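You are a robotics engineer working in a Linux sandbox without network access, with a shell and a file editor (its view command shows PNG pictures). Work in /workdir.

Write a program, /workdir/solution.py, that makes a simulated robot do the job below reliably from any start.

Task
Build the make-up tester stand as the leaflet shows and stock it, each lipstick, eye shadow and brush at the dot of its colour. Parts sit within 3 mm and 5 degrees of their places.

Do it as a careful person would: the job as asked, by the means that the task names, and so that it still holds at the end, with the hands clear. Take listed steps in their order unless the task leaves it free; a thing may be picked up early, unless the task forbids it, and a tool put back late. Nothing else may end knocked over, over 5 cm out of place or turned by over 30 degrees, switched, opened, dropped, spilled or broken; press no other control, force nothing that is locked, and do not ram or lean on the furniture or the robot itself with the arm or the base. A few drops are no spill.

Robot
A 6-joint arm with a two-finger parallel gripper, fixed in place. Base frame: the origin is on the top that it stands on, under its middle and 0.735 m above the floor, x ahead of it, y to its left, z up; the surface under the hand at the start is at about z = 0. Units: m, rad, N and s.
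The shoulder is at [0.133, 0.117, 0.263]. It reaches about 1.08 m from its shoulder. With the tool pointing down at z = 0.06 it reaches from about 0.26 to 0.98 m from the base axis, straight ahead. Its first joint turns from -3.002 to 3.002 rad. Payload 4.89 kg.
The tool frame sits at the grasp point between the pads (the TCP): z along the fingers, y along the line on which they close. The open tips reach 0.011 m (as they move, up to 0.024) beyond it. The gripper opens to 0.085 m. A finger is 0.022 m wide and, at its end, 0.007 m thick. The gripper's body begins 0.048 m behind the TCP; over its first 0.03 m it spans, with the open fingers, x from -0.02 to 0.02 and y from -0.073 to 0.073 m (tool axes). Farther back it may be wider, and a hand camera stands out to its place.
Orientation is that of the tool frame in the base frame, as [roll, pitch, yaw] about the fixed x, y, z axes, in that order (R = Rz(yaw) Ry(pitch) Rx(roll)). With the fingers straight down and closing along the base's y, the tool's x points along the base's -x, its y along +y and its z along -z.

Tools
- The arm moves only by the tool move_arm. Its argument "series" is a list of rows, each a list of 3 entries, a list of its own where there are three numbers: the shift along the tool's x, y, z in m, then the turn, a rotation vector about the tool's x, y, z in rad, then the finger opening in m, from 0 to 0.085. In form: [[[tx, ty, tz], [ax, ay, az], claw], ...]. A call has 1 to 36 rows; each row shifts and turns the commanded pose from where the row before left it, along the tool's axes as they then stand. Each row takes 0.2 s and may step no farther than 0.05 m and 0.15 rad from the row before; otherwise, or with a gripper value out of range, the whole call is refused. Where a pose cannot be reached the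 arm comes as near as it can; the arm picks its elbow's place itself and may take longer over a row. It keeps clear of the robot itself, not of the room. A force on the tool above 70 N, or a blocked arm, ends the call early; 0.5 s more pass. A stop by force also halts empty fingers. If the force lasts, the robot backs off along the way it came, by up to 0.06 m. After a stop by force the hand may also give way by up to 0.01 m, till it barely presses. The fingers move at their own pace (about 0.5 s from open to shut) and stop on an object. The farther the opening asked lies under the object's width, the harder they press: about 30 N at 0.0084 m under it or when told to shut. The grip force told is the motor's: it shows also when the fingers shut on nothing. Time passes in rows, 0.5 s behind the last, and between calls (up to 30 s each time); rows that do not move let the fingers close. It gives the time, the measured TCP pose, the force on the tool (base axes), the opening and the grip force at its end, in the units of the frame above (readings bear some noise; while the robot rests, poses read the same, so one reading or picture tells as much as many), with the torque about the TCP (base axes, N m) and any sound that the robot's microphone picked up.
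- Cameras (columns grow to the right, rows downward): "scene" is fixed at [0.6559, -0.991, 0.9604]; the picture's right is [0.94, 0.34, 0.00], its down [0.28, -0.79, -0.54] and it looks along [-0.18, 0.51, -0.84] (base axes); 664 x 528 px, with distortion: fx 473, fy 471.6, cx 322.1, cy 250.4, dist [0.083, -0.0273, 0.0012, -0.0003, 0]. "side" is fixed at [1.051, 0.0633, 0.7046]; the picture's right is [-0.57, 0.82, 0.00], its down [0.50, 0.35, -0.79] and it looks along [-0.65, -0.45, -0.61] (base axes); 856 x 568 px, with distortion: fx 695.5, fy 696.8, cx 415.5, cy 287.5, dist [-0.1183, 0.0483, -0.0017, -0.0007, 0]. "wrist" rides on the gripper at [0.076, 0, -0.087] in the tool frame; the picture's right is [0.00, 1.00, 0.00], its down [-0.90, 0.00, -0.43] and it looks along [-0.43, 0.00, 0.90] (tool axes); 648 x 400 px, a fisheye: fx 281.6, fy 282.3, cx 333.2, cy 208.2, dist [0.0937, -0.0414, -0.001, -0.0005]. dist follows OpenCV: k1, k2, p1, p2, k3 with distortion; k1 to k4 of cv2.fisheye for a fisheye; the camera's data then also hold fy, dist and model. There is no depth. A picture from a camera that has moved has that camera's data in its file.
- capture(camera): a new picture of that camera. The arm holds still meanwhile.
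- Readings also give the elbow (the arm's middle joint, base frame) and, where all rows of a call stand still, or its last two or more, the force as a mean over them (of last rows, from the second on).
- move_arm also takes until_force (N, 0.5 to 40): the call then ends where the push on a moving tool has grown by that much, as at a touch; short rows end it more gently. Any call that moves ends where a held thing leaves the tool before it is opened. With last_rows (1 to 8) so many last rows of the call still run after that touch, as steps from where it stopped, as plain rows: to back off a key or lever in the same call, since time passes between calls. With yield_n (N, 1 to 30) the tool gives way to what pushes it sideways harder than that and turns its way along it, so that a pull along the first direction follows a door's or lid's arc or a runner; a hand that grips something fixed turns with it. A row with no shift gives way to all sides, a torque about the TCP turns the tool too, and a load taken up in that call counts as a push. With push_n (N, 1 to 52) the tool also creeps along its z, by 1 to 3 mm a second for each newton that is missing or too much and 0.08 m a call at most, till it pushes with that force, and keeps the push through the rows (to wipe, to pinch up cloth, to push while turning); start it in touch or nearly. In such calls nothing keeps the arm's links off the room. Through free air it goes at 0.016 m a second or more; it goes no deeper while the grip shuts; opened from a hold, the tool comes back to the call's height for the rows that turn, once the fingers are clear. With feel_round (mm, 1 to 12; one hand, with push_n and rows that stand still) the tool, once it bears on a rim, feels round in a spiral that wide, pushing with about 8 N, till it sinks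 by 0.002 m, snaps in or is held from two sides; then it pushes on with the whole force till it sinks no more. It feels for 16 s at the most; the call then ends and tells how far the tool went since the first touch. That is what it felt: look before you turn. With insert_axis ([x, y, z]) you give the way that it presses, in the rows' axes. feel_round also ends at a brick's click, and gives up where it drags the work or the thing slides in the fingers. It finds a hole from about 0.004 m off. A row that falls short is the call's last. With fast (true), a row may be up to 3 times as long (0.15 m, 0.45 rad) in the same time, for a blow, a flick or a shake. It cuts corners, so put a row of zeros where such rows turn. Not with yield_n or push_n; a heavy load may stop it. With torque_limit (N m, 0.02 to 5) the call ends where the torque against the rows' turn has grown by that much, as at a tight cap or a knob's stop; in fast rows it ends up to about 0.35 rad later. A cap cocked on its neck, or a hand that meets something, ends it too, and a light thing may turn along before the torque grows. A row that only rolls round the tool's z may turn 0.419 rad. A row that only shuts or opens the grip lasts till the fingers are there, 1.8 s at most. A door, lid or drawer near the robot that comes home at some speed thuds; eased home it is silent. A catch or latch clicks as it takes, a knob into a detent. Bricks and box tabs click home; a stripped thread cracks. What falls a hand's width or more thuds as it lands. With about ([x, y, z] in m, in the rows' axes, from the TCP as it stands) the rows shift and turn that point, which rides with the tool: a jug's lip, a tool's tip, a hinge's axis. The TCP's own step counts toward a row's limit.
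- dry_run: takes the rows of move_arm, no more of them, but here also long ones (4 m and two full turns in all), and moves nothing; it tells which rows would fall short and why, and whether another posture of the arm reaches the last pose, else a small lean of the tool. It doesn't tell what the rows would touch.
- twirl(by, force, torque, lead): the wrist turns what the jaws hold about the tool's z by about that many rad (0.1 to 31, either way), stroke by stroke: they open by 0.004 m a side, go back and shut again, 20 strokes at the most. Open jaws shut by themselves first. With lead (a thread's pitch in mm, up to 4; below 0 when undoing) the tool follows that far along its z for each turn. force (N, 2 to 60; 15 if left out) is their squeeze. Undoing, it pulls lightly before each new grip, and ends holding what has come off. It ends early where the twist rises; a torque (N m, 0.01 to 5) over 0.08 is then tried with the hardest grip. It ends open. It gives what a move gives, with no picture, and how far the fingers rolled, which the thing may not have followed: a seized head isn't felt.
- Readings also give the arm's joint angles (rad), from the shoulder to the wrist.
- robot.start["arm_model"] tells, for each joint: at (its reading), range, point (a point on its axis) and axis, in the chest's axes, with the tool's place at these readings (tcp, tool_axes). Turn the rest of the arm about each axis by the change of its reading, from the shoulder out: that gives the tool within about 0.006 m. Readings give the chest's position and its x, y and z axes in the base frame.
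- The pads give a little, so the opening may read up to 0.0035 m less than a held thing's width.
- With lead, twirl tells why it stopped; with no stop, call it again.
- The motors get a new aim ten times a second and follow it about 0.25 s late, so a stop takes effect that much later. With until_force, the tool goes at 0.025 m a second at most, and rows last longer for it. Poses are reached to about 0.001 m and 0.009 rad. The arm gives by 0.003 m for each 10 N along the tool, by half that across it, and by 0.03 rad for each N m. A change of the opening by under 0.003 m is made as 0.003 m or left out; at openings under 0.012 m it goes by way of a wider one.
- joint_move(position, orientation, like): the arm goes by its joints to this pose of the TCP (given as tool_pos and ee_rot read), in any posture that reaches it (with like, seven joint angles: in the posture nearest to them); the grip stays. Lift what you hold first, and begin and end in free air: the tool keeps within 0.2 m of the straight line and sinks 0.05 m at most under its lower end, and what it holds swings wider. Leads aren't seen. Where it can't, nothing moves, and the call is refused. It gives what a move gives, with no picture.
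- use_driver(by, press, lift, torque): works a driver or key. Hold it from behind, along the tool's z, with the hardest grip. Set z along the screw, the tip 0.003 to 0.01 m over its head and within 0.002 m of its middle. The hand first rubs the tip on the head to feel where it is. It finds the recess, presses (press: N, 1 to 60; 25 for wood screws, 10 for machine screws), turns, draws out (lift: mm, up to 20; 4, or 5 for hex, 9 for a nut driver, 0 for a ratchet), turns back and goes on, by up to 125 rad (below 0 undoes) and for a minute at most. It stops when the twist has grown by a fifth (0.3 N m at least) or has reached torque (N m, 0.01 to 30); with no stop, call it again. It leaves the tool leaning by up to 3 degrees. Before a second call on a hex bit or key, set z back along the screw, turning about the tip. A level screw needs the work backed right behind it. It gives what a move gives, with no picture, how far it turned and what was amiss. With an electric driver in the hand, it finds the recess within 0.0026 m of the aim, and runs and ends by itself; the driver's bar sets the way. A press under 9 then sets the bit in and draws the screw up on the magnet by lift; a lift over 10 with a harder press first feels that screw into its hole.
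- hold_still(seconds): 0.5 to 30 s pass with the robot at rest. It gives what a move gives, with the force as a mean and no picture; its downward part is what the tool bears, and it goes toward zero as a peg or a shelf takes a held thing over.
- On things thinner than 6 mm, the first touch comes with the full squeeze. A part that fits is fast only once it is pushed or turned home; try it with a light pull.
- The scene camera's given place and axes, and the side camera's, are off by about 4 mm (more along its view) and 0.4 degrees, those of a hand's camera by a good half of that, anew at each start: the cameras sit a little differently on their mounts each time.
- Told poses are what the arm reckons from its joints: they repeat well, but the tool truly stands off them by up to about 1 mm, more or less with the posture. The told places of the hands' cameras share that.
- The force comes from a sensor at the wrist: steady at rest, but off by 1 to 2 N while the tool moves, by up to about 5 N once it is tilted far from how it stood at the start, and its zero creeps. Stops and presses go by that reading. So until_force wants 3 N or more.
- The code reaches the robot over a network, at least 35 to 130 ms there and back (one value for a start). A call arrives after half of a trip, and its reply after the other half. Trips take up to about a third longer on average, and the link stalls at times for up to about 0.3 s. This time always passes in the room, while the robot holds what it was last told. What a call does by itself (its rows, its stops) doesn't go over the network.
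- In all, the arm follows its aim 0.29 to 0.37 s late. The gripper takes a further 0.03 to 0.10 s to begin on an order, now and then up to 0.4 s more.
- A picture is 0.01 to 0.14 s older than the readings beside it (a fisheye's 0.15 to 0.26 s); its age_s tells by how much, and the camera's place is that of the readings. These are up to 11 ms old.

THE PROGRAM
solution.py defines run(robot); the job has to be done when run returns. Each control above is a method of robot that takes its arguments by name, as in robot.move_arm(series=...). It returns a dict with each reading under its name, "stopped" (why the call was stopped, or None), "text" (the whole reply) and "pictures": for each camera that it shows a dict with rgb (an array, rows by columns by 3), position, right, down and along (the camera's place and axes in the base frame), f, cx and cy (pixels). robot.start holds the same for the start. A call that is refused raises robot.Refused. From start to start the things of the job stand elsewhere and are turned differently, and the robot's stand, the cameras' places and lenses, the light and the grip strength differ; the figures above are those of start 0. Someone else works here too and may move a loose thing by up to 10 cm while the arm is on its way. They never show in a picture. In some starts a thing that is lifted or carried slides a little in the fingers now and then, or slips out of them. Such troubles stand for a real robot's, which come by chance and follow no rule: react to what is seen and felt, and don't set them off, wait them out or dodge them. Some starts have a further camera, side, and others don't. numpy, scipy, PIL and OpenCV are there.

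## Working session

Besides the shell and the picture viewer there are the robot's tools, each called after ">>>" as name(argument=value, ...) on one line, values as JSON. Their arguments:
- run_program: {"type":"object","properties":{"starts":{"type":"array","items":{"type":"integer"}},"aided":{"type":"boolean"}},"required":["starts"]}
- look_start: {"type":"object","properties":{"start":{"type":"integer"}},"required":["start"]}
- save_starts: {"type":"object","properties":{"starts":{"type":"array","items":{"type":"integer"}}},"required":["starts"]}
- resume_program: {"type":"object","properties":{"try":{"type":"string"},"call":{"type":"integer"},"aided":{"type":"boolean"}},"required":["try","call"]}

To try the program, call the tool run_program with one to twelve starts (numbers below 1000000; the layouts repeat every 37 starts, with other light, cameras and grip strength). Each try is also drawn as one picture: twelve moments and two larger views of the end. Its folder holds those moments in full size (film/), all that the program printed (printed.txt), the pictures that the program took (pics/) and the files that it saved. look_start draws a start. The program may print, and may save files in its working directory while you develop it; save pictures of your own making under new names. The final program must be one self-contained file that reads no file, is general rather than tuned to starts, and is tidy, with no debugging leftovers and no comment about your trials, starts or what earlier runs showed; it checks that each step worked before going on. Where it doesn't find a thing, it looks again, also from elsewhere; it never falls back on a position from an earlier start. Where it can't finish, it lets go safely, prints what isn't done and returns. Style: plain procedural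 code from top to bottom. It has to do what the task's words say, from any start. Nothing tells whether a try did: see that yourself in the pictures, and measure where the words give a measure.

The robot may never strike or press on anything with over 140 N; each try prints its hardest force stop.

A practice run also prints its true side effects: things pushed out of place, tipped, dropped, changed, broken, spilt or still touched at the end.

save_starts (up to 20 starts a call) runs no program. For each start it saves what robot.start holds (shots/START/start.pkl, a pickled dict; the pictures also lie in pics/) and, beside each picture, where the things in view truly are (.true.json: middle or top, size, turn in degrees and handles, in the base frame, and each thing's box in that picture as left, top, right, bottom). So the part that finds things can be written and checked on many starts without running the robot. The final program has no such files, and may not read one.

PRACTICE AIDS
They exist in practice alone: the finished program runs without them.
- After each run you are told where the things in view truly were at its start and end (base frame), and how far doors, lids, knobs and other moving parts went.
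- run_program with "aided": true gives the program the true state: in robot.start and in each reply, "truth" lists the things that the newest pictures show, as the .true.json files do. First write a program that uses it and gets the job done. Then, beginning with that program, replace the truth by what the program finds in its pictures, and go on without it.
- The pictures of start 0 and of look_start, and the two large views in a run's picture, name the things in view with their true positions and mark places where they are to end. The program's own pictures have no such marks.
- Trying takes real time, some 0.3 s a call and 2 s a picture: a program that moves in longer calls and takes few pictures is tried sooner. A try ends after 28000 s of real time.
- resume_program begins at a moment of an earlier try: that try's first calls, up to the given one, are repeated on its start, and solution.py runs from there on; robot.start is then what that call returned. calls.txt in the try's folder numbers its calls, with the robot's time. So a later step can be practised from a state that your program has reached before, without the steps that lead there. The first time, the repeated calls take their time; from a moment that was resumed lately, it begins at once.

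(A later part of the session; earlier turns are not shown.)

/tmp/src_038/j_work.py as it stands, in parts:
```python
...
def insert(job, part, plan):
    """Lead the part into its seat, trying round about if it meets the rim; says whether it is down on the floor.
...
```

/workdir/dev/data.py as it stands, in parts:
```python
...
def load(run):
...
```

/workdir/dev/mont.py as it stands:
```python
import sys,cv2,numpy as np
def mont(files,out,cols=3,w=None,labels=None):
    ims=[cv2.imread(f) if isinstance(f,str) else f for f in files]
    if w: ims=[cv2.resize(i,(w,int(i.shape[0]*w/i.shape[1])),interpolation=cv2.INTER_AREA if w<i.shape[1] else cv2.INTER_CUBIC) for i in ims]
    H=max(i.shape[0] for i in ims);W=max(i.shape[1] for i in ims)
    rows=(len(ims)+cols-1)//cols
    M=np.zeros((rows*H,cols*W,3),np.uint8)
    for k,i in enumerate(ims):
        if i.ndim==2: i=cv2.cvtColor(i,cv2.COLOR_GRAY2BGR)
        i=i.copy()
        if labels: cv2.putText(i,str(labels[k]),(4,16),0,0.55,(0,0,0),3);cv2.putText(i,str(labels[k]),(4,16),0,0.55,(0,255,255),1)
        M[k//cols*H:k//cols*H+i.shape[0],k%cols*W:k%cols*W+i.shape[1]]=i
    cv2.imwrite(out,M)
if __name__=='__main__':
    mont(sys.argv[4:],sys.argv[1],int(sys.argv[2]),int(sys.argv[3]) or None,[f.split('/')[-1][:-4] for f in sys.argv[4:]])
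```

```bash
cd /workdir; cat src/h_look.py; cat dev/ex4.py; cat dev/dbg.py
```

```text
# ------------------------------------------------------------------ knowing where things are

def middle_of(thing, pose=None):
    return carried(thing.pose if pose is None else pose, thing.points.mean(0))


def screens_for(job, thing):
    """What may hide a thing's edges."""
    return obstacles(job, [thing] + thing.members)[1:]


def along_row(job, pose):
    """A post's pose turned along the row of holders that it shares with the brushes; None if it is not in that row."""
    ways = np.array([(part.pose - pose)[:3, 3] * (1, 1, 0) for part in loose_parts(job, pose[:3, 3], 0.23)
                     if part.kind == "brush" and is_upright(part.pose)])
    if len(ways) < 2 or not is_upright(pose):
        return None
    way = unit(ways[length(ways).argmax()])
    if length(np.cross(ways, way)).max() > 0.004:
        return None
    return upright(*pose[:3, 3], yaw_of(pose) + wrapped(np.arctan2(way[1], way[0]) - yaw_of(pose), np.pi))


def end_error(views, header, pose, screens):
    """How far the header lies from a pose along its length, by where its red ends in the pictures."""
    way, middle, shifts = pose[:3, 0], middle_of(header, pose), np.arange(-220, 221) * MM / 2
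    half_height, votes = middle[2] - bottom_of(placed(pose, header.shape.blocks)), -0.1 * np.abs(shifts)
    patch = np.array([way * x + np.cross(Z, way) * y for x in (-0.0015, 0, 0.0015) for y in (-0.005, 0, 0.005)])
    for view, out in product(views, (way, -way)):
        red, green, _ = np.moveaxis(view.image / 255, -1, 0)
        redness = np.clip((red - green) * green - np.median((red - green) * green), 0, 0.3)
        ends = middle + out * header.points[:, 0].max() + np.outer(shifts, way)
        ends += np.outer(np.sign((ends - view.pose[:3, 3]) @ out), Z * half_height)
        inside, outside = (sample(redness, project(view, ends[:, None] + patch + out * d)).mean(1)
                           for d in (-0.002, 0.002))
        step = (inside - outside) * (outside < 0.5 * inside)
        peaks = step * (step > 0.02) * (step == maximum_filter1d(step, 25)) * in_sight(view, ends, screens)
        votes += np.convolve(peaks, np.hanning(15), "same")
    return shifts[votes.argmax()]


def best_lengthwise(views, bar, fit, freedom, screens):
    """A level bar's fit, or a better one along its length: where the header ends, or the riser's holes repeat."""
    if bar.kind == "header":
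        errors, needed = [end_error(views, bar, fit.pose, screens)], 0.9 * fit.count
    else:
        errors, needed = np.arange(-3, 4) * (RISER_HOLES[1] - RISER_HOLES[0]) * MM, 1.03 * fit.count
    others = [fit_shape(views, bar.shape, fit.pose @ pose_of(X * error), freedom, (2, 2), screens)
              for error in errors if abs(error) > 0.002]
    return max([other for other in others if other.count > needed], key=lambda other: other.count, default=fit)


def measure(job, views, thing, guess):
    """Fit a thing at rest to the pictures, near a rough guess."""
    screens, pivot = screens_for(job, thing), thing.points.mean(0)
    lever = np.ptp(carried(guess, thing.points), axis=0)[:2].max() / 2 * (thing.period > 0 or not is_upright(guess))
    if thing.kind == "post" and along_row(job, guess) is not None:
        guess, lever = along_row(job, guess), 0
    yaws = np.arange(-5, 5) * np.pi / 10 if thing.kind == "post" and 0 < lever < 0.02 else [0]
    slides = (0, -0.012, 0.012) if thing.kind == "riser" and lever > 0.05 else [0]
    starts = [nudged(guess, np.r_[guess[:3, 0] * slide, 0, 0, yaw], np.eye(3), pivot)
              for yaw, slide in product(yaws, slides)]
    guess = max((best_nearby(views, thing.shape, start, screens, pivot, lever) for start in starts),
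                key=lambda option: option[0])[1]
    lean = 0.04 if thing.lost else 0.015 if thing.kind in HOLDERS or not is_upright(guess) else 0.003
    rise, lean = (0.005, 0.012) if thing.seat is None else (0.003, lean) if len(views) > 1 else (2e-5, 2e-4)
    freedom = [0.008, 0.008, rise, lean, lean, 0.08 if lever else 1e-4]
    fit = fit_shape(views, thing.shape, guess, freedom, (4, 3, 2, 2), screens, pivot=pivot)
    return best_lengthwise(views, thing, fit, freedom, screens) if thing.kind in BARS and lever > 0.05 else fit


def overlaps(job, thing, pose):
    others = blocks_of([] if thing.members else standing(job, [thing]))
    return clearance(placed([pose], thing.shape.blocks), others)[0] < -0.005


def settle(job, thing, pose):
    """Note where a thing is. The base takes along what is built on it; a tall part off the base has a holder."""
    if thing.period == np.pi and thing.last is not None and pose[:3, 0] @ thing.last[:3, 0] < -0.7:
        pose = pose @ upright(0, 0, 0, np.pi) if pose[:3, 2] @ thing.last[:3, 2] > 0.7 else pose
    if thing is job.base:
        pose = upright(*pose[:2, 3], 0, yaw_of(pose))
        for part in [part for part in job.parts if part.done]:
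            part.pose = pose @ inverse(thing.last) @ part.pose
    if thing.kind in HOLDERS and is_upright(pose) and not (thing.done or thing.lost):
        thing.holder = placed(pose, HOLDERS[thing.kind])
    thing.pose = thing.last = pose


def guesses(job, views, thing, middle, radius, fallen):
    """The poses near a place at which the pictures may show a thing, with their scores."""
    if not thing.looks:
        return plate_candidates(views, thing, middle, radius) if len(views) > 1 and not fallen else []
    screens = screens_for(job, thing)
    if thing.lost:
        rests, decks = thing.rests * (not fallen), blocks_of([job.base])
    else:
        rests, decks = thing.rests[1:] if fallen else thing.rests[:1], NOTHING
    return [guess for rest in rests for guise in guises(thing, rest)
            for guess in candidates(views, guise, rest, middle, radius, screens, decks)]


def propped(thing, pose):
    """A pose; for a post or brush that has fallen, those near it in which one end may rest on something."""
    if not thing.lost or thing.kind not in HOLDERS or is_upright(pose):
        return [pose]
    way, ground = pose[:3, 2], bottom_of(placed(pose, thing.shape.blocks))
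    poses = [pose_of(pose[:3, 3] + way * slide, turn(np.cross(Z, way) * pitch) @ pose[:3, :3])
             for pitch, slide in product(np.arange(-3, 4) / 10, (0, -0.015, 0.015))]
    return [shifted(pose, Z * (ground - bottom_of(placed(pose, thing.shape.blocks)))) for pose in poses]


def twins(a, b):
    """Whether two things differ in their colours at most."""
    return a is b or a.kind == b.kind != "brush"


def colour_costs(shades, things, power):
    """How far the tones seen at some places are from each thing's, if the light makes all paler or darker alike."""
    wanted = tones(paled([[look.colour for look in painted(thing)] for thing in things], power))
    errors = (np.array(shades)[:, None] - wanted) * (1, 1, 0.4)
    return np.nansum(errors ** 2, (2, 3)) + 0.2 * abs(np.log(power)) / len(shades)


def sort_by_colour(things):
    """Deal out the places of the lipsticks, and those of the eye shadows, so that the colours agree best in all."""
    for kind in ("lipstick", "shadow"):
        group = [thing for thing in things if thing.kind == kind]
        found = [(thing.pose, thing.shades) for thing in group if thing.pose is not None]
        if found:
            tables = [colour_costs([shades for _, shades in found], group, power) for power in (0.7, 1, 1.35, 1.8)]
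            costs = min(tables, key=lambda table: table[linear_sum_assignment(table)].sum())
            note("costs", kind, np.array(costs))
            for thing in group:
                thing.pose = thing.shades = None
            for i, j in zip(*linear_sum_assignment(costs)):
                group[j].pose, group[j].shades = found[i]
                group[j].last = group[j].pose


def is_sunken(thing, pose):
    return thing.seat is not None and bottom_of(placed(pose, thing.shape.blocks)) < -0.0035


def is_convincing(thing, fit, proof):
    """Whether edges and colours show a thing well enough. That a part lies fallen takes more, unless it was lost."""
    if thing.seat is None:
        return fit.support > 0.25 and fit.share > 0.34 and proof > 0.4 * (0.7 - fit.share)
    share = 0.44 if is_upright(fit.pose) else 0.5 if thing.lost else 0.62
    colours = 0.08 if thing.lost and fit.share > 0.75 and not is_upright(fit.pose) else 0.25
    return fit.support > 0.25 and fit.share > share and proof > colours and not is_sunken(thing, fit.pose)


def find_things(job, views, things, middle, radius):
    """Look for some things near a place, first upright and then fallen; those that are found get their poses."""
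    missing = [thing for thing in things if thing.pose is None]
    for fallen in (False, True) if views else ():
        sightings = []
        for thing in [thing for thing in missing if thing.pose is None]:
            screens = screens_for(job, thing)
            for score, guess in guesses(job, views, thing, middle, radius, fallen):
                if score > 0.12 and not overlaps(job, thing, guess):
                    fit = max((measure(job, views, thing, pose) for pose in propped(thing, guess)),
                              key=lambda option: option.count)
                    proof = colour_proof(views, thing, fit.pose, screens)
                    note("sight", thing.name, middle_of(thing, fit.pose), fit.pose[2, 2], score, proof, fit.share, fit.support)
                    if is_convincing(thing, fit, proof):
                        sightings.append((fit.support * fit.share * proof, thing, fit.pose))
        for _, seen, pose in sorted(sightings, key=lambda sighting: -sighting[0]):
            thing = next((t for t in [seen] + missing if t.pose is None and twins(t, seen)), None)
            if thing is not None and not overlaps(job, thing, pose):
                settle(job, thing, pose)
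                shown = tones_shown(views, thing, pose, screens_for(job, thing))
                thing.shades = np.array([np.median(t, 0) if len(t) else np.full(3, np.nan) for t in shown])
    sort_by_colour(missing)


def find_again(job, views, thing, radius):
    """Look for a thing near where it was; if it is not found, it keeps its former pose."""
    former, thing.pose = thing.pose, None
    find_things(job, views, [thing], middle_of(thing, former), radius)
    thing.pose = former if thing.pose is None else thing.pose


def confirm(job, views, thing):
    """Measure a thing where it should be; says whether the pictures show it there."""
    fit = measure(job, views, thing, thing.pose)
    proof = colour_proof(views, thing, fit.pose, screens_for(job, thing))
    note("confirm", thing.name, (fit.pose - thing.pose)[:3, 3] * 1000, proof, fit.share, fit.support)
    if fit.share + 0.25 * proof < 0.45 or fit.support < 0.08 or proof < 0.05 or is_sunken(thing, fit.pose):
        return False
    settle(job, thing, fit.pose)
    return True


def find_right_side(job, bar):
    """Look at a bar from its sides, and turn its pose about its length until its holes are where they show."""
    views, centre, ground = [], bar.shape.blocks[0, :3], bottom_of(blocks_of([bar]))
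    for normal in [way for way in np.vstack([bar.pose[:3, 1:3].T, -bar.pose[:3, 1:3].T]) if way[2] > -0.5]:
        view = view_from_above(job, middle_of(bar), 0.24, side=normal + 0.8 * Z)
        views += [view] * (view is not None)
    poses = [nudged(bar.pose, np.r_[0, 0, 0, bar.pose[:3, 0] * i * np.pi / 2], np.eye(3), centre) for i in range(4)]
    fits = [measure(job, views, bar, shifted(pose, Z * (ground - bottom_of(placed(pose, bar.shape.blocks)))))
            for pose in poses]
    note("side", *[np.r_[f.pose[2, :3], f.count, f.share] for f in fits])
    settle(job, bar, max(fits, key=lambda fit: fit.count * fit.share).pose)


def loose_parts(job, place, radius):
    return [part for part in standing(job, [job.base, job.leaflet])
            if not part.done and length((middle_of(part) - place)[:2]) < radius]


def look_over(job, place):
    """Look afresh at all the parts that stand round a place, and for those that are missing."""
    views = views_of(job, place, 0.34, 3)
    doubted = [part for part in loose_parts(job, place, 0.22) if not confirm(job, views, part)]
    for part in doubted:
        part.pose = None
    find_things(job, views, job.parts, place, 0.24)
    for part in doubted:
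        part.pose = part.last if part.pose is None else part.pose


def check_neighbours(job, views, part):
    """Look for those loose parts near a part that no longer show where they were."""
    for other in [other for other in loose_parts(job, middle_of(part), 0.2) if other is not part]:
        if colour_proof(views, other, other.pose, screens_for(job, other)) < 0.15:
            if measure(job, views, other, other.pose).share < 0.45:
                find_again(job, views, other, 0.13)
                note("neighbour", other.name, other.pose[:3, 3])


def fixed_views(job):
    """A picture from each fixed camera that this start has."""
    names = [name for name in job.robot.start["pictures"] if name != "wrist"]
    return [make_view(job.robot.capture(camera=name)["pictures"][name]) for name in names]


def hints(job, parts):
    """Where the fixed cameras may show some parts: rows of a part, a place and a weight."""
    joints, rows = np.delete(job.reading["joint angles"], 2), []
    arm = np.vstack([arm_blocks([joints])[0], placed(job.hand, hand_blocks(job.gap))])
    for view, part in product(fixed_views(job), [part for part in parts if part.looks]):
        screens = np.vstack([arm, screens_for(job, part)])
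        for rest in part.rests[:2]:
            for score, pose in candidates([view], part, rest, (0.4, 0), 0.95, screens, count=2):
                place = middle_of(part, pose)
                weight = score * np.exp(-(length(place - job.base.pose[:3, 3]) / 0.7) ** 4)
                rows += [(part, place * (1, 1, 0), weight)] * bool(weight > 0.15 and not overlaps(job, part, pose))
    return rows


def find_from_afar(job, thing):
    """Find a large thing with the fixed cameras; failing that, again with the hand elsewhere and with its camera."""
    for swing in (None, 0, 0.5, -0.9, -0.5):
        if swing is not None:
            swing_high(job, swing)
        for view in fixed_views(job) + ([] if swing is None else [snapshot(job)]):
            find_things(job, [view], [thing], (0.4, 0), 0.95)
            if thing.pose is not None:
                return
    raise RuntimeError(f"the {thing.name} was not found")


def calibrate(job):
    """Measure how the hand camera sits on its mount, from views of the base with the hand turned both ways."""
    base, matches, heading = job.base, [], None
    stations = [(0, -0.05, 0.30), (0, 0.05, 0.21), (np.pi, 0.05, 0.21), (np.pi, -0.05, 0.30)]
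    for _ in range(12):
        spin, along, distance = stations[len(matches)]
        if not matches:
            swing = np.arctan2(base.pose[1, 3], base.pose[0, 3])
            heading = swing + np.pi / 2
        view = view_from_above(job, carried(base.pose, X * along), distance, heading=heading + spin)
        last, base.pose = base.pose, None
        find_things(job, [view] * (view is not None), [base], last[:3, 3], 0.2)
        if base.pose is None:
            find_from_afar(job, base)
            matches = []
        elif matches and apart(last, base.pose)[0] > 0.02:
            matches = []
        else:
            seen = measure(job, [view], base, base.pose).pose
            matches.append(match_edges(view, base.shape, seen, NOTHING, 2))
        if len(matches) == len(stations):
            break
    else:
        raise RuntimeError("the hand camera could not be measured")

    def errors(x):
        for match in matches:
            match.view.pose = match.view.told @ pose_of(x[:3], turn(x[3:6]))
        pose = upright(x[6], x[7], 0, x[8])
        misses = [edge_errors(match, pose) * np.sqrt(match.weights) for match in matches]
        return np.concatenate(misses + [x[:3] / 0.006, x[3:6] / 0.012])

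    rough = least_squares(errors, np.r_[np.zeros(6), base.pose[:2, 3], yaw_of(base.pose)], x_scale=0.001).x
    x = least_squares(errors, rough, loss="cauchy", f_scale=0.4, x_scale=0.001).x
    job.mount = pose_of(x[:3], turn(x[3:6]))
    settle(job, base, upright(x[6], x[7], 0, x[8]))
    note("mount", x[:3] * 1000, np.degrees(x[3:6]), np.median(np.abs(errors(x))), np.percentile(np.abs(errors(x)), 90))


def is_in_working_area(job, place):
    x, y, _ = carried(inverse(job.table), place)
    return abs(x) < 0.6 and -0.45 < y < 0.14 and length(place[:2]) > 0.2


def likeliest_place(rows, visited):
    """The middle of the weightiest cluster of hints that have not been visited, or None."""
    rows = [row for row in rows if row[0].pose is None and all(length(row[1] - place) > 0.13 for place in visited)]
    if not rows:
        return None
    places, weights = np.array([row[1] for row in rows]), np.array([row[2] for row in rows]) ** 3
    near = length(places[:, None] - places) < 0.2
    cluster = near[(near @ weights).argmax()]
    return weights[cluster] @ places[cluster] / weights[cluster].sum()


def survey(job, parts):
    """Find some parts with the hand camera: where the fixed cameras hint at them, and then all over the table."""
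    grid = carried(job.table, [(x, y, 0) for x in np.linspace(-0.45, 0.45, 5) for y in (-0.28, -0.05)])
    for patience in (4, 14):
        missing, visited, middle = [part for part in parts if part.pose is None], [], job.base.pose[:3, 3]
        rows = hints(job, missing) if missing else []
        rows += [(part, middle_of(part, part.last) * (1, 1, 0), 2) for part in missing if part.last is not None]
        rows += [(part, place, 0.01 / (0.2 + length(place - middle))) for part in missing for place in grid]
        rows = [row for row in rows if is_in_working_area(job, row[1])]
        while len(visited) < patience and likeliest_place(rows, visited) is not None:
            visited.append(likeliest_place(rows, visited))
            note("visit", visited[-1])
            look_over(job, visited[-1])
        for part in parts:
            part.lost |= part.pose is None
    sort_by_colour(parts)
# replay of survey visits under tone variants and extra exposure
from data import *
import data, multiprocessing as mp
cv2.setNumThreads(1)
orig=L['make_view']
def toned(rgb,clear,mode):
    im=rgb.astype(np.float32); top=im.max(2); share=(top[(clear>0)&(top>12)]>250).mean()
    if mode=='none' or share<=.5: return im
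    p=2*share
    if mode=='pure': return 255*(1-(1-im/255)**(1/p))
    if mode=='soft': return 262*(1-(1-im/262)**(1/p))
    if mode=='softn': f=lambda c:1-(1-c/260)**(1/(1+1.3*(p-1))); return 255*f(im)/f(255)
    if mode=='gamma': return 255*(im/255)**p
def views_for(run,gain,mode):
    job,D,V=load(run); N=[l for l in open(f'/workdir/runs/{run}/notes.txt') if ' visit ' in l]
    P=sorted(glob.glob(f'/workdir/runs/{run}/pics/*_wrist.png'))[1:]; out=[]; rng=np.random.default_rng(0)
    for l in N:
        t=float(l.split()[0]); place=np.array(eval(l.split('visit')[1])); ii=[i for i,e in enumerate(D['log']) if e['t']>t+.1][:3]
        if any(D['log'][i]['done'] for i in ii): break
        vs=[]
        for i in ii:
            v=V[i]; p=picture(P[i]); p['position']=D['log'][i]['place']; rgb=p['rgb'].astype(np.float32)
            if gain!=1: rgb=np.clip(np.minimum(rgb*gain,255)+rng.normal(0,2,rgb.shape),0,255)
            p['rgb']=toned(rgb,v.clear,mode); vs.append(orig(p,job.mount,v.hand,v.load))
        out.append((place,vs))
    return job,D,out
def one(a):
    run,gain,mode=a; job,D,vis=views_for(run,gain,mode); s=int(run.split('start')[1]); T=truth(s%37); res=[]
    ref={n:p for n,p in [e for e in D['log'] if not e['done']][-1]['poses'].items()}
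    for k,(place,vs) in enumerate(vis[:12]):
        for t in job.parts: t.pose=t.last=None; t.holder=NOTHING; t.shades=None; t.lost=False
        tp={t.name:(tpose(T,t.name)[0] if tpose(T,t.name) and t.kind!='riser' else None if ref[t.name] is None else middle_of(t,ref[t.name])) for t in job.parts}
        near=[n for n,p in tp.items() if p is not None and np.abs((p-place)[:2]).max()<.2 and sum(in_sight(v,p[None],NOTHING)[0] for v in vs)>=2]
        if len(near)<4: continue
        find_things(job,vs,job.parts,place,.24)
        for t in job.parts: t.lost=t.pose is None and t.name in near
        if os.environ.get('AGAIN'): find_things(job,vs,[t for t in job.parts if t.lost],place,.24); sort_by_colour(job.parts)
        miss=[n for n in near if [t for t in job.parts if t.name==n][0].pose is None]
        wrong=[t.name for t in job.parts if t.pose is not None and tp[t.name] is not None and length((middle_of(t)-tp[t.name])[:2])>.012 and not(t.kind=='post' and min(length((middle_of(t)-tp[n])[:2]) for n in('left post','right post'))<.012)]
        res.append((len(near),miss,wrong))
    return a,res
if __name__=='__main__':
    runs=sorted(r.split('/')[-1] for x in sys.argv[1].split(',') for r in glob.glob('/workdir/runs/'+x+'*'))
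    for gain in map(float,sys.argv[2].split(',')):
      for mode in sys.argv[3].split(','):
        with mp.Pool(2) as p: R=p.map(one,[(r,gain,mode) for r in runs],1)
        print(gain,mode,'near',sum(x[0] for _,r in R for x in r),'miss',sum(len(x[1]) for _,r in R for x in r),'wrong',sum(len(x[2]) for _,r in R for x in r))
        sh=lambda l:','.join(n.split()[0] for n in l)
        print('   ',*[f"{a[0][-3:]}:{sh(x[1])}/{sh(x[2])}" for a,r in R for x in r if x[1] or x[2]],flush=True)
import json, glob, os, sys, pickle
import numpy as np, cv2
sys.path.insert(0,'/workdir/dev')
from mont import mont
from tr import truth, start
def lib(*parts):
    src=''.join(open(f).read() for f in sorted(glob.glob(os.environ.get('SRC','/workdir/src')+'/*.py')) if not parts or os.path.basename(f)[0] in parts)
    g={'__name__':'lib'}; exec(compile(src,'/workdir/dev/_lib.py','exec'),g); open('/workdir/dev/_lib.py','w').write(src); return g
def draw(L,view,items,scale=2,crop=None,hand=False,screens=np.empty((0,16))):
    im=cv2.resize(np.clip(view.image[...,::-1],0,255).astype(np.uint8),None,fx=scale,fy=scale,interpolation=cv2.INTER_CUBIC)
    allp=[]
    for shape,pose in items:
        m=L['match_edges'](view,shape,pose,screens,2); e=L['edge_errors'](m,pose)
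        px=L['project'](view,L['carried'](pose,m.places)); allp.append(px)
        for p,ee,w in zip(px,e,m.weights):
            cv2.circle(im,tuple(np.round(((p+.5)*scale-.5)*8).astype(int)),8,(0,255,0) if abs(ee)<0.8 and w>0.3 else (0,0,255),-1,cv2.LINE_AA,3)
    if hand:
        pts=L['block_points'](view.hand,0.003)
        for p in L['project'](view,pts):
            if p[0]>0: im[min(max(int(p[1]*scale),0),im.shape[0]-1),min(int(p[0]*scale),im.shape[1]-1)]=(255,255,0)
    if crop:
        P=np.vstack(allp); c=(P.min(0)+P.max(0))/2 if len(P) else view.middle
        w,h=crop; x=int(np.clip(c[0]*scale-w/2,0,im.shape[1]-w)); y=int(np.clip(c[1]*scale-h/2,0,im.shape[0]-h)); im=im[y:y+h,x:x+w]
    return im
def pics(run):
    return sorted(glob.glob(f'/workdir/runs/{run}/pics/*_wrist.png'))[1:]
def picture(f):
    p=json.load(open(f[:-4]+'.json')); p['rgb']=cv2.imread(f)[...,::-1].copy(); return p
```

```bash
cd /workdir; cat dev/data.py; python3 - <<'E'
import sys,glob,cv2,pickle
sys.path.insert(0,'dev')
from mont import mont
r='runs/039_start126'
D=pickle.load(open(r+'/log.pkl','rb')); P=sorted(glob.glob(r+'/pics/*_wrist.png'))[1:]
ii=[i for i,e in enumerate(D['log']) if 700<e['t']<736 or 773<e['t']<788][:9]
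mont([P[i] for i in ii],'v/a.png',3,648,[f"{i} {D['log'][i]['t']:.0f}" for i in ii])
ii=[i for i,e in enumerate(D['log']) if 136<e['t']<142 or 189<e['t']<190 or 362<e['t']<363]
mont([P[i] for i in ii],'v/b.png',2,900,[f"{i} {D['log'][i]['t']:.0f}" for i in ii])
E
```

```text
from dbg import *
import time,re
L=lib(); globals().update({k:v for k,v in L.items() if not k.startswith('__')})
def nt(*a): print(*[np.round(x,3) if isinstance(x,(np.ndarray,float,np.floating)) else x for x in a])
L['note']=lambda *a:None
from fake import Fake
S8=[0,1,7,12,4,3,9,24,33,5,15]
def load(run):
    s=int(run.split('start')[1]); D=pickle.load(open(f'/workdir/runs/{run}/log.pkl','rb'))
    P=sorted(glob.glob(f'/workdir/runs/{run}/pics/*_wrist.png'))[1:]
    job=start_job(Fake(s%37,L)); job.mount=D['mount']
    job.leaflet.pose=D['poses']['leaflet']; job.base.pose=D['poses']['base']
    assert not P or len(P)==len(D['log']),(len(P),len(D['log']))
    class Lazy(dict):
        def __missing__(s,i):
            e=D['log'][i]; p=picture(P[i]); p['position']=e.get('place',p['position']); ld=[t for t in job.things if t.name==e['load']]; s[i]=make_view(p,job.mount,placed(e['hand'],hand_blocks(e['gap'])[:-3]),e.get('held',placed(e['hand']@e['hold'],ld[0].shape.blocks) if ld else NOTHING)); s[i].file=P[i]; return s[i]
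    return job,D,Lazy()
def visits(run):
    job,D,V=load(run)
    N=[l for l in open(f'/workdir/runs/{run}/notes.txt') if ' visit ' in l]
    ts=[float(l.split()[0]) for l in N]+[1e9]; pl=[np.array(eval(l.split('visit')[1])) for l in N]
    return job,[(p,[V[i] for i,e in enumerate(D['log']) if a<e['t']<=b+0.05 and e['t']>a+0.1]) for p,a,b in zip(pl,ts,ts[1:])]
def tpose(T,name):
    n={'riser':'lipstick riser'}.get(name,name)
    if n not in T: return None
    t=T[n]; m=t.get('middle') or t.get('centre'); return np.array(m),t
if __name__=='__main__': print(list(truth(0).values())[1])
```

View /workdir/v/a.png

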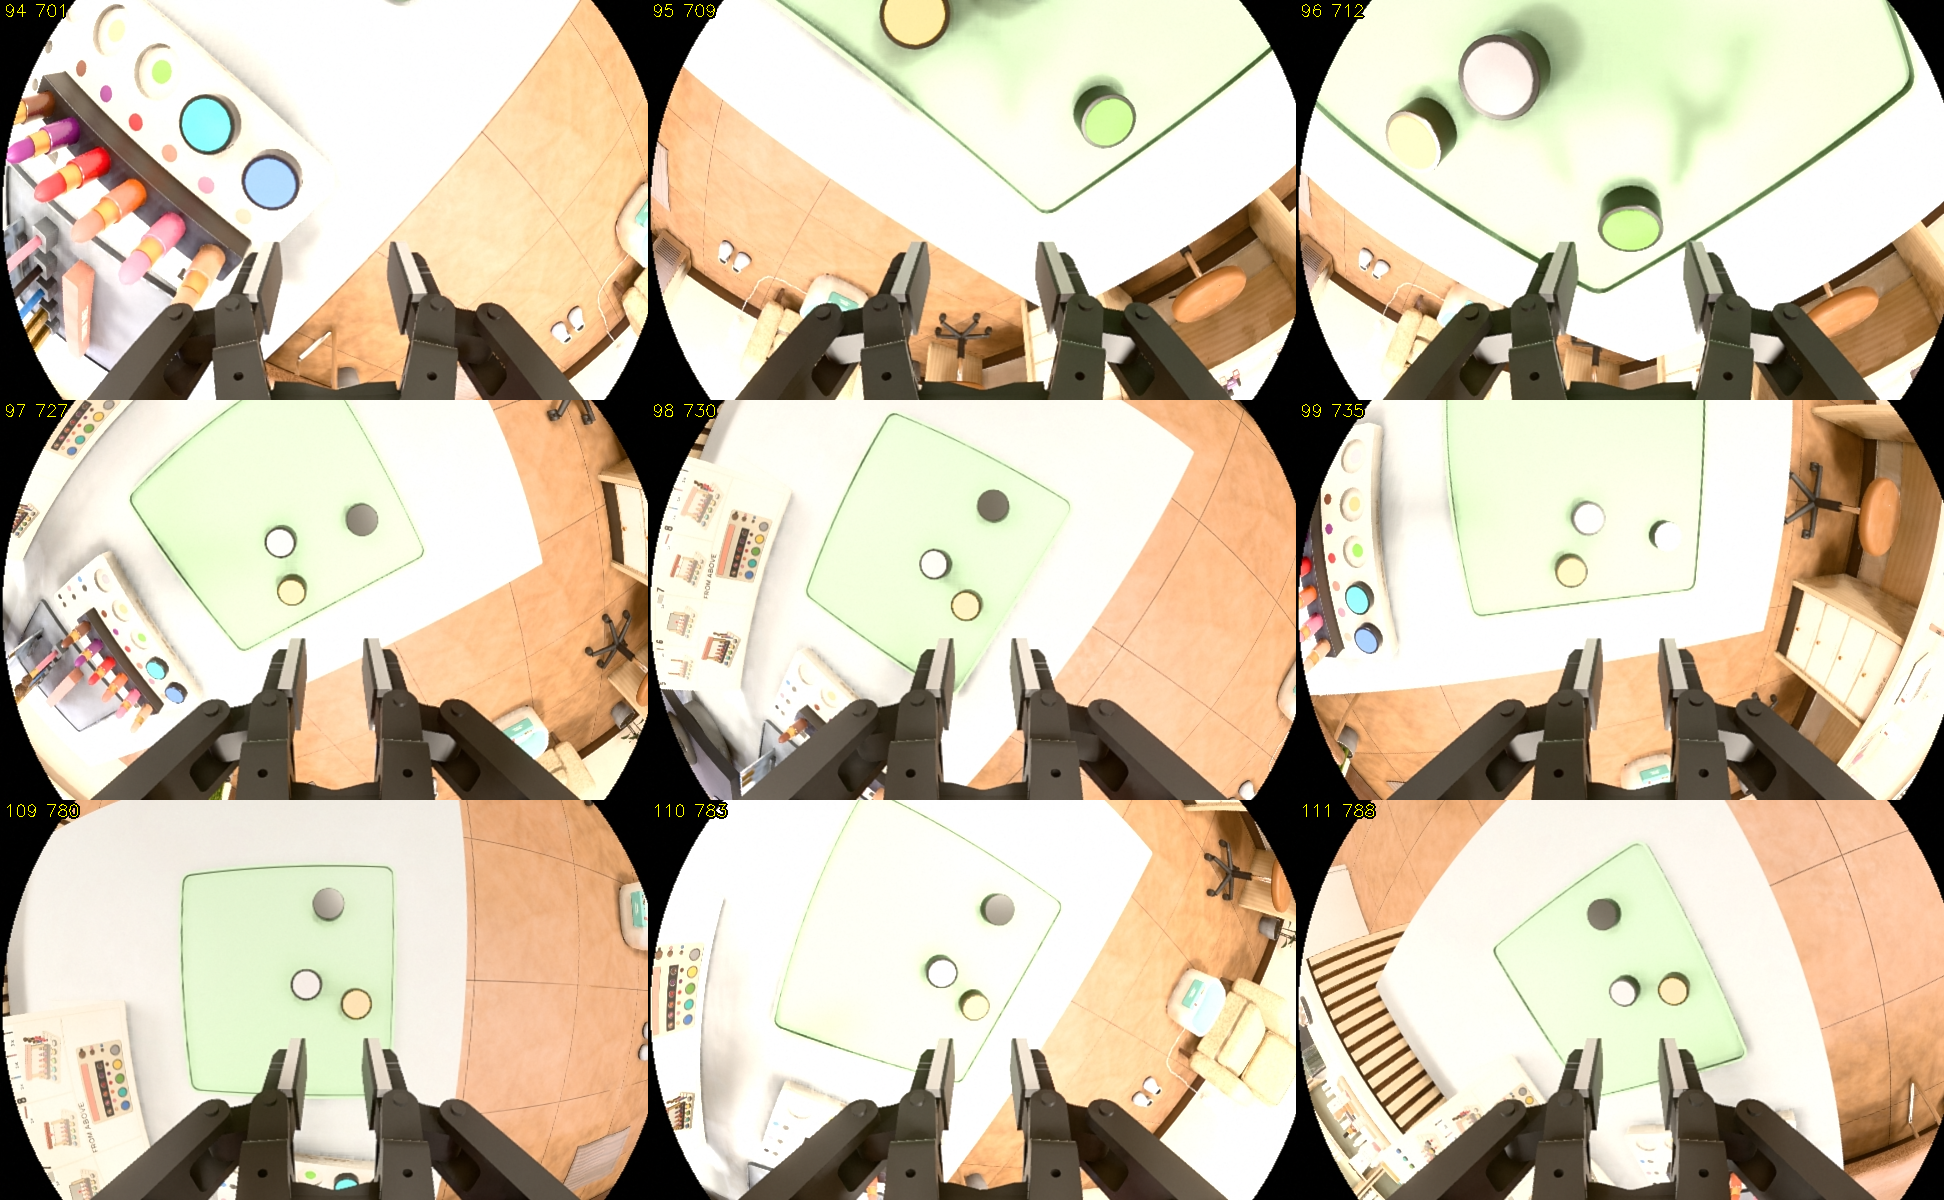

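View /workdir/v/b.png

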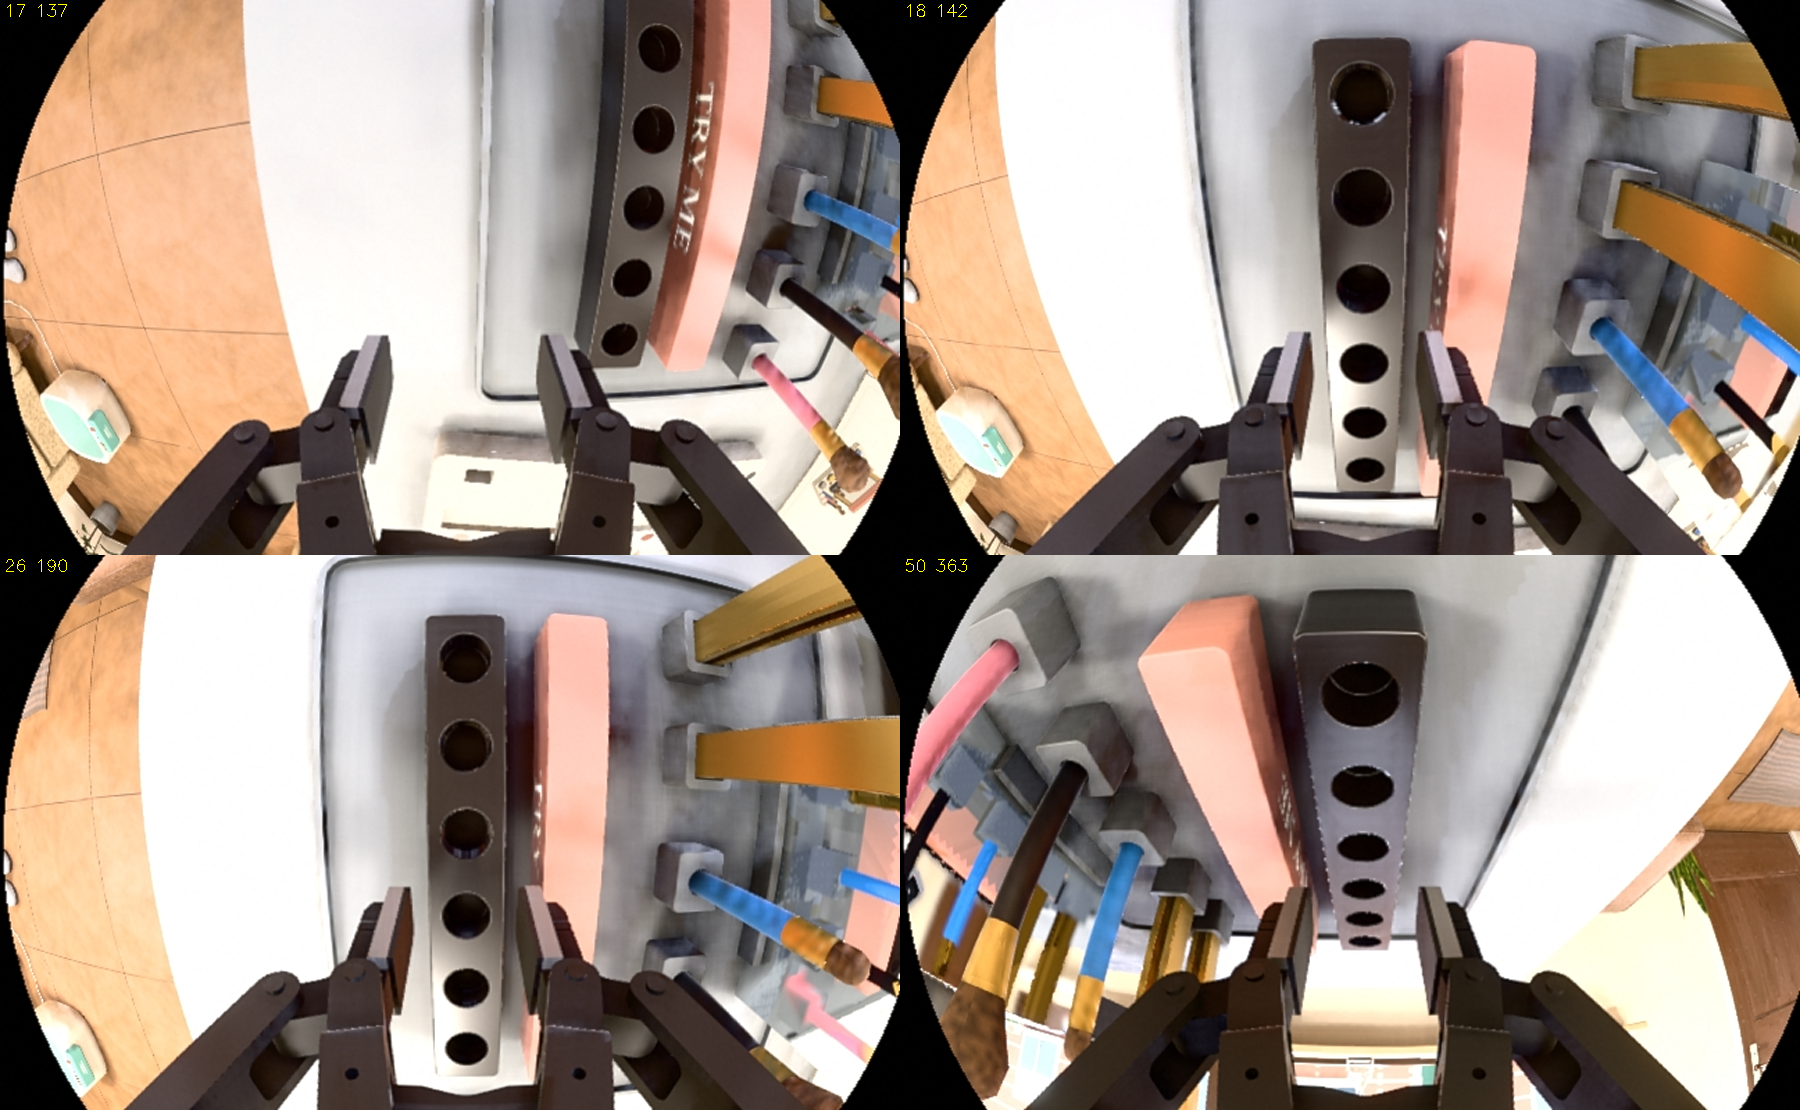

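```bash
cd /workdir; cat src/i_grip.py; cat src/c_things.py
```

```text
# ------------------------------------------------------------------ choosing a grip

def rolls(wide, high):
    return [(X * i * np.pi / 2, high if i % 2 else wide) for i in range(4)]


# For each kind, in millimetres and best first: the pairs of faces (their turn, and the width between them),
# the places of the pads along x and along z, and how far the thing is drawn out of and led into a seat.
# The header is taken off its middle, so that the hand camera sees its end.
GRIPS = {"leaflet": ([(0 * Z, 3), (Z * np.pi, 3)], (0, 40, -40), (290,), 10, 10),
         "riser": (rolls(30, 28), (0, 25, -25, 50, -50), (17, 20, 25), 15, 6),
         "lipstick": ([(0 * Z, 18)], (0,), (28, 32, 24), 18, 14.5),
         "shadow": ([(0 * Z, 36)], (0,), (17,), 12, 6),
         "post": ([(0 * Z, 14), (Z * np.pi / 2, 18)], (0,), (105, 120, 85, 65), 28, 18),
         "mirror": ([(0 * Z, 4)], (0, 25, -25, 50, -50), (72, 86), 30, 117),
         "header": (rolls(23, 31), (-20, -40, -56, -68, -80, 20, 40, 56, 68, 80), (14, 20, 25), 18, 12),
         "brush": ([(0 * Z, 10.3)], (0,), (66, 76, 55, 86, 44), 28, 18)}


def grips(thing):
    """The ways to hold a thing, best first: their cost, the tool's pose in the thing's frame, and the width."""
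    faces, alongs, heights, _, _ = GRIPS[thing.kind]
    own, found = thing.shape.blocks, []
    most = 135 if thing.lost else 90
    tilts = np.arange(-most, most + 1, 7.5 if thing.kind in ("brush", "mirror", "header") else 15)
    heights += (34, 22, 10) * (thing.lost and thing.kind in ("post", "brush"))
    sways = (0, 0.035, -0.035) if thing.kind == "mirror" else (0,)
    for (face, (spin, width)), x, (rank, z), depth, tilt, sway in product(enumerate(faces), alongs, enumerate(heights),
                                                                          (9, 4, -1), tilts, sways):
        axes = turn(X * sway) @ turn(Y * np.radians(tilt)) @ DOWN
        tool = pose_of((x * MM, own[0, 1], z * MM) + axes[:, 2] * (depth * MM - tip_reach(width * MM)), axes)
        cost = 0.3 * face + abs(x - alongs[0]) / 60 + 0.15 * rank + (9 - depth) / 10
        cost += (tilt / 45) ** 2 + 0.1 * (tilt != 0) + 0.6 * (sway != 0)
        found.append((cost, pose_of(own[0, :3], turn(spin)) @ shifted(tool, -own[0, :3]), width * MM))
    hands = {w * MM: np.vstack([hand_blocks((w + 7) * MM)[:2], hand_blocks((w + 2) * MM)[2:]]) for _, w in faces}
    free = clearance(np.array([placed(tool, hands[width]) for _, tool, width in found]), own)
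    return sorted([grip for grip, gap in zip(found, free) if gap > 0.002], key=lambda grip: grip[0])


def likenesses(thing):
    """The turns about its z axis that leave a thing the same."""
    return [upright(0, 0, 0, yaw) for yaw in np.arange(0, 6.28, thing.period or np.pi / 12)]


def backed(pose, distance):
    return shifted(pose, -distance * pose[:3, 2])


def stand_off(thing, pose, tool):
    """How far the hand must back off from a grip for its finger tips to be clear of the thing."""
    local = carried(inverse(tool) @ pose, thing.points)
    return 0.025 + 0.014 - local[np.abs(local[:, 0]) < 0.02, 2].min()


def is_sensible(hand):
    """Whether the fingers point down or level, with neither of them under the other."""
    return hand[2, 2] < 0.05 and abs(hand[2, 1]) < 0.6


def best_access(job, thing, pose, tool, width, rise):
    """Of the hand poses that hold a thing at a pose with this grip, the best one: cost, likeness and opening."""
    options = [(like, pose @ like @ tool) for like in likenesses(thing)]
    options = [(like, hand) for like, hand in options if is_sensible(hand) and within_easy_reach(hand)]
    if not options:
        return None
    bottom = bottom_of(placed(pose, thing.shape.blocks))
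    floor = placed(upright(*pose[:2, 3], bottom), [block(400, 400, (-20, 0))])
    ground = np.vstack([obstacles(job, [thing])] + [floor] * int(bottom < 0.01))
    free = room([hand for _, hand in options], width + 0.006, ground)
    options = [option for option, gap in zip(options, free) if gap > 0.0012]
    if not options:
        return None
    away = stand_off(thing, np.eye(4), tool)
    ways = [[hand] + [backed(hand, away * s) for s in (0.25, 0.6, 1)] + [shifted(hand, Z * rise * s) for s in (0.5, 1)]
            for _, hand in options]
    others = [t for t in standing(job, [thing, job.base]) if not (t.done and t.kind == "riser")]
    world, choices = np.vstack([ROBOT_STAND, blocks_of(others)]), []
    for side, extra in ((0.007, 0), (0.003, 0.25)):
        free = room([p for way in ways for p in way], width + 2 * side, world).reshape(len(ways), -1).min(1)
        for (like, hand), way, gap in zip(options, ways, free):
            if gap > 0.0008:
                cost = extra + 2 * max(0, 1 - gap / 0.009) ** 2 + strain(hand) + 0.04 * effort(job.hand, hand)
                choices.append((cost, like, width + 2 * side, way))
    for cost, like, opening, way in sorted(choices, key=lambda choice: choice[0]):
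        if room(way, opening, ground).min() > 0.0008:
            return cost, like, opening
    return None


def strain(pose):
    """A cost that grows as the joints near their limits."""
    joints = joints_at(pose)
    return (np.maximum(0, 1 - np.minimum(joints - JOINT_LOW, JOINT_HIGH - joints) / 0.4) ** 2).sum() * 0.5


def access_to_take(job, thing, tool, width):
    return best_access(job, thing, thing.pose, tool, width, GRIPS[thing.kind][3] * MM)


def plan_carry(job, thing, target, depth, choice=None):
    """The best grip (of a choice, if given) with which a thing can be both taken and set down at a target, or None."""
    best, likes = None, likenesses(thing)
    for cost, tool, width in choice or grips(thing):
        if best is not None and cost > best.cost - 0.15:
            break
        if not all(any(is_sensible(pose @ like @ tool) for like in likes) for pose in (thing.pose, target)):
            continue
        pick = access_to_take(job, thing, tool, width)
        put = pick and best_access(job, thing, target, tool, width, depth + 0.012)
        if put:
            cost += pick[0] + put[0] + sum(apart(tool, failed)[1] < 0.1 for failed in thing.failed_grips)
            if best is None or cost < best.cost:
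                best = SimpleNamespace(cost=cost, grip=tool, tool=pick[1] @ tool, width=width, opening=pick[2],
                                       target=target, spin=put[1] @ inverse(pick[1]), release=put[2], direct=False)
    return best


# ------------------------------------------------------------------ the things of the job

LIPSTICK_COLOURS = {"beige": [(222, 178, 128), (242, 196, 168)], "pink": [(234, 144, 148), (244, 168, 180)],
                    "orange": [(236, 136, 88), (250, 162, 140)], "red": [(202, 62, 45), (238, 80, 78)],
                    "purple": [(140, 84, 112), (195, 90, 164)], "brown": [(122, 90, 60), (172, 108, 80)]}
SHADOW_COLOURS = {"blue": (150, 186, 246), "teal": (125, 243, 238), "green": (190, 243, 140),
                  "yellow": (248, 228, 178), "grey": (243, 236, 232)}
BRUSH_COLOURS = {"eye": (64, 106, 160), "blush": (214, 134, 150), "bronzer": (40, 33, 29)}
BRUSH_SIZES = {"eye": (10, 10.4, 6.4, 114.5), "blush": (12.4, 17.6, 10, 125), "bronzer": (14.4, 24.6, 14, 134)}
HOLE, GOLD, HAIR = (11, 5, 4), (140, 98, 43), (148, 110, 85)
SALMON, PAPER = (240, 182, 168), (240, 234, 218)
DARK_LINE = None
BARS = ("riser", "header")


def spots(colour, width, points):
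    """Points of a thing that show a colour, in patches of about this width."""
    return SimpleNamespace(colour=colour, width=width * MM, points=np.array(points, float).reshape(-1, 3) * MM)


def on_axis(*heights):
    return [(0, 0, z) for z in heights]


def resting(shape, axes):
    """The pose in which a shape lies on the ground at the origin when it is turned like this."""
    return pose_of(-Z * bottom_of(placed(pose_of(axes=axes), shape.blocks)), axes)


def make_thing(name, kind, shape, looks, period, falls=(), seat=None):
    """The period is the turn about its z axis that leaves the thing the same; 0 for a round thing."""
    return SimpleNamespace(name=name, kind=kind, shape=shape, looks=looks, period=period, seat=seat,
                           rests=[np.eye(4)] + [resting(shape, axes) for axes in falls],
                           points=block_points(shape.blocks, 0.007), pose=None, last=None, holder=NOTHING,
                           members=[], shades=None, failed_grips=[], lost=False, done=False, seen=False)


def make_leaflet():
    discs = [(80, 115, 175), (60, 155, 140), (110, 155, 60), (222, 182, 62)]
    looks = [spots(c, 15, (59 + 21.5 * i, 0, 24)) for i, c in enumerate(discs)]
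    looks += [spots((218, 145, 112), 12, [(x, 0, 72) for x in (58, 80, 105, 128)]),
              spots((85, 70, 55), 14, [(-70, 0, 237), (-40, 0, 231), (55, 0, 51), (130, 0, 51)]),
              spots((125, 122, 112), 25, [(x, 0, 286) for x in range(-185, 135, 40)]),
              spots(PAPER, 200, [(x, 0, z) for x in (-180, -20, 20, 185) for z in (25, 70)]
                    + [(x, 0, 300) for x in (-190, -100, 0, 100, 190)])]
    leaflet = make_thing("leaflet", "leaflet", leaflet_shape(), looks, 2 * np.pi)
    leaflet.rests = [LEAFLET_LEAN]
    return leaflet


def make_base():
    wells = [(135, 175, 235), (110, 228, 222), (178, 225, 125), (244, 215, 150)]
    dots = [(240, 205, 175), (246, 175, 185), (248, 165, 120), (240, 115, 110), (180, 115, 175), (175, 130, 105)]
    looks = [spots(c, 15, (*at, WELL_FLOOR)) for c, at in zip(wells, WELLS)]
    looks += [spots(c, 12, (*at, BASE_TOP)) for c, at in zip(dots, LIPSTICK_DOTS)]
    looks += [spots((125, 118, 105), 14, [(*at, BASE_TOP) for at in POST_HOLES + BRUSH_HOLES]),
              spots(PAPER, 200, [(x, y, BASE_TOP) for x in (-128, 90) for y in (-30, 40, 74)])]
    return make_thing("base", "base", base_shape(), looks, 2 * np.pi)


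def make_stand(base, built):
    """The base with some parts built on it, as one thing."""
    stand = make_base()
    stand.members = [base] + built
    for part in built:
        stand.shape.edges = np.vstack([stand.shape.edges, part.shape.edges + np.r_[part.seat[:3, 3], np.zeros(9)]])
        stand.shape.opaque = np.vstack([stand.shape.opaque, placed(part.seat, part.shape.opaque)])
        for i, at in enumerate(WELLS[:4]):
            if length(part.seat[:2, 3] / MM - at) < 1:
                stand.looks[i] = spots(part.looks[0].colour, 30, carried(part.seat, part.looks[0].points) / MM)
    return stand


def make_parts():
    """The parts in the leaflet's order, each with its seat in the base's frame."""
    def seat(at, height):
        return upright(at[0] * MM, at[1] * MM, height * MM)

    side, face = turn(Y * np.pi / 2), turn(X * np.pi / 2)
    looks = [spots(HOLE, 19, [(x + dx, 0, 26) for x in np.roll(RISER_HOLES, 3) for dx in (0, -3, 3)])]
    parts = [make_thing("riser", "riser", riser_shape(), looks, np.pi, [face, side], seat((ROW_X, 8), 16.8))]
    for (name, (case, stick)), x in zip(LIPSTICK_COLOURS.items(), RISER_HOLES):
        looks = [spots(case, 17, on_axis(20, 5, 12, 28, 35)), spots(stick, 12, on_axis(56, 60, 64, 69))]
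        parts.append(make_thing(name + " lipstick", "lipstick", lipstick_shape(), looks, 0, [side],
                                seat((ROW_X + x, 8), 30)))
    for (name, colour), at in zip(SHADOW_COLOURS.items(), WELLS):
        looks = [spots(colour, 30, np.vstack([np.zeros(3), circle(6) * 11]) + Z * 18),
                 spots(DARK_LINE, 4, circle(12) * 16.7 + Z * 16)]
        parts.append(make_thing(name + " eye shadow", "shadow", shadow_shape(), looks, 0, seat=seat(at, 17)))
    for name, at in zip(("left post", "right post"), POST_HOLES):
        looks = [spots(GOLD, 18, on_axis(80, 32, 45, 60, 95, 110, 122, 130))]
        parts.append(make_thing(name, "post", post_shape(), looks, np.pi, [side, face], seat(at, 4.8)))
    parts.append(make_thing("mirror", "mirror", mirror_shape(), [], np.pi, seat=seat((ROW_X, 63), BASE_TOP)))
    looks = [spots(SALMON, 22, [(0, 0, 16)] + [(x, y, z) for x in (-93, -60, -25, 25, 60, 93)
                                               for y, z in ((-7, 10), (7, 10), (0, 25))])]
    parts.append(make_thing("header", "header", header_shape(), looks, np.pi, [face, side], seat((ROW_X, 63), 128.3)))
    for (name, colour), at in zip(BRUSH_COLOURS.items(), BRUSH_HOLES):
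        _, head, _, tall = size = BRUSH_SIZES[name]
        looks = [spots(colour, 11, on_axis(55, 30, 42, 66, 76)), spots(HAIR, head, on_axis(106, tall - 7))]
        parts.append(make_thing(name + " brush", "brush", brush_shape(*size), looks, 0, [side], seat(at, 5)))
    return parts
```

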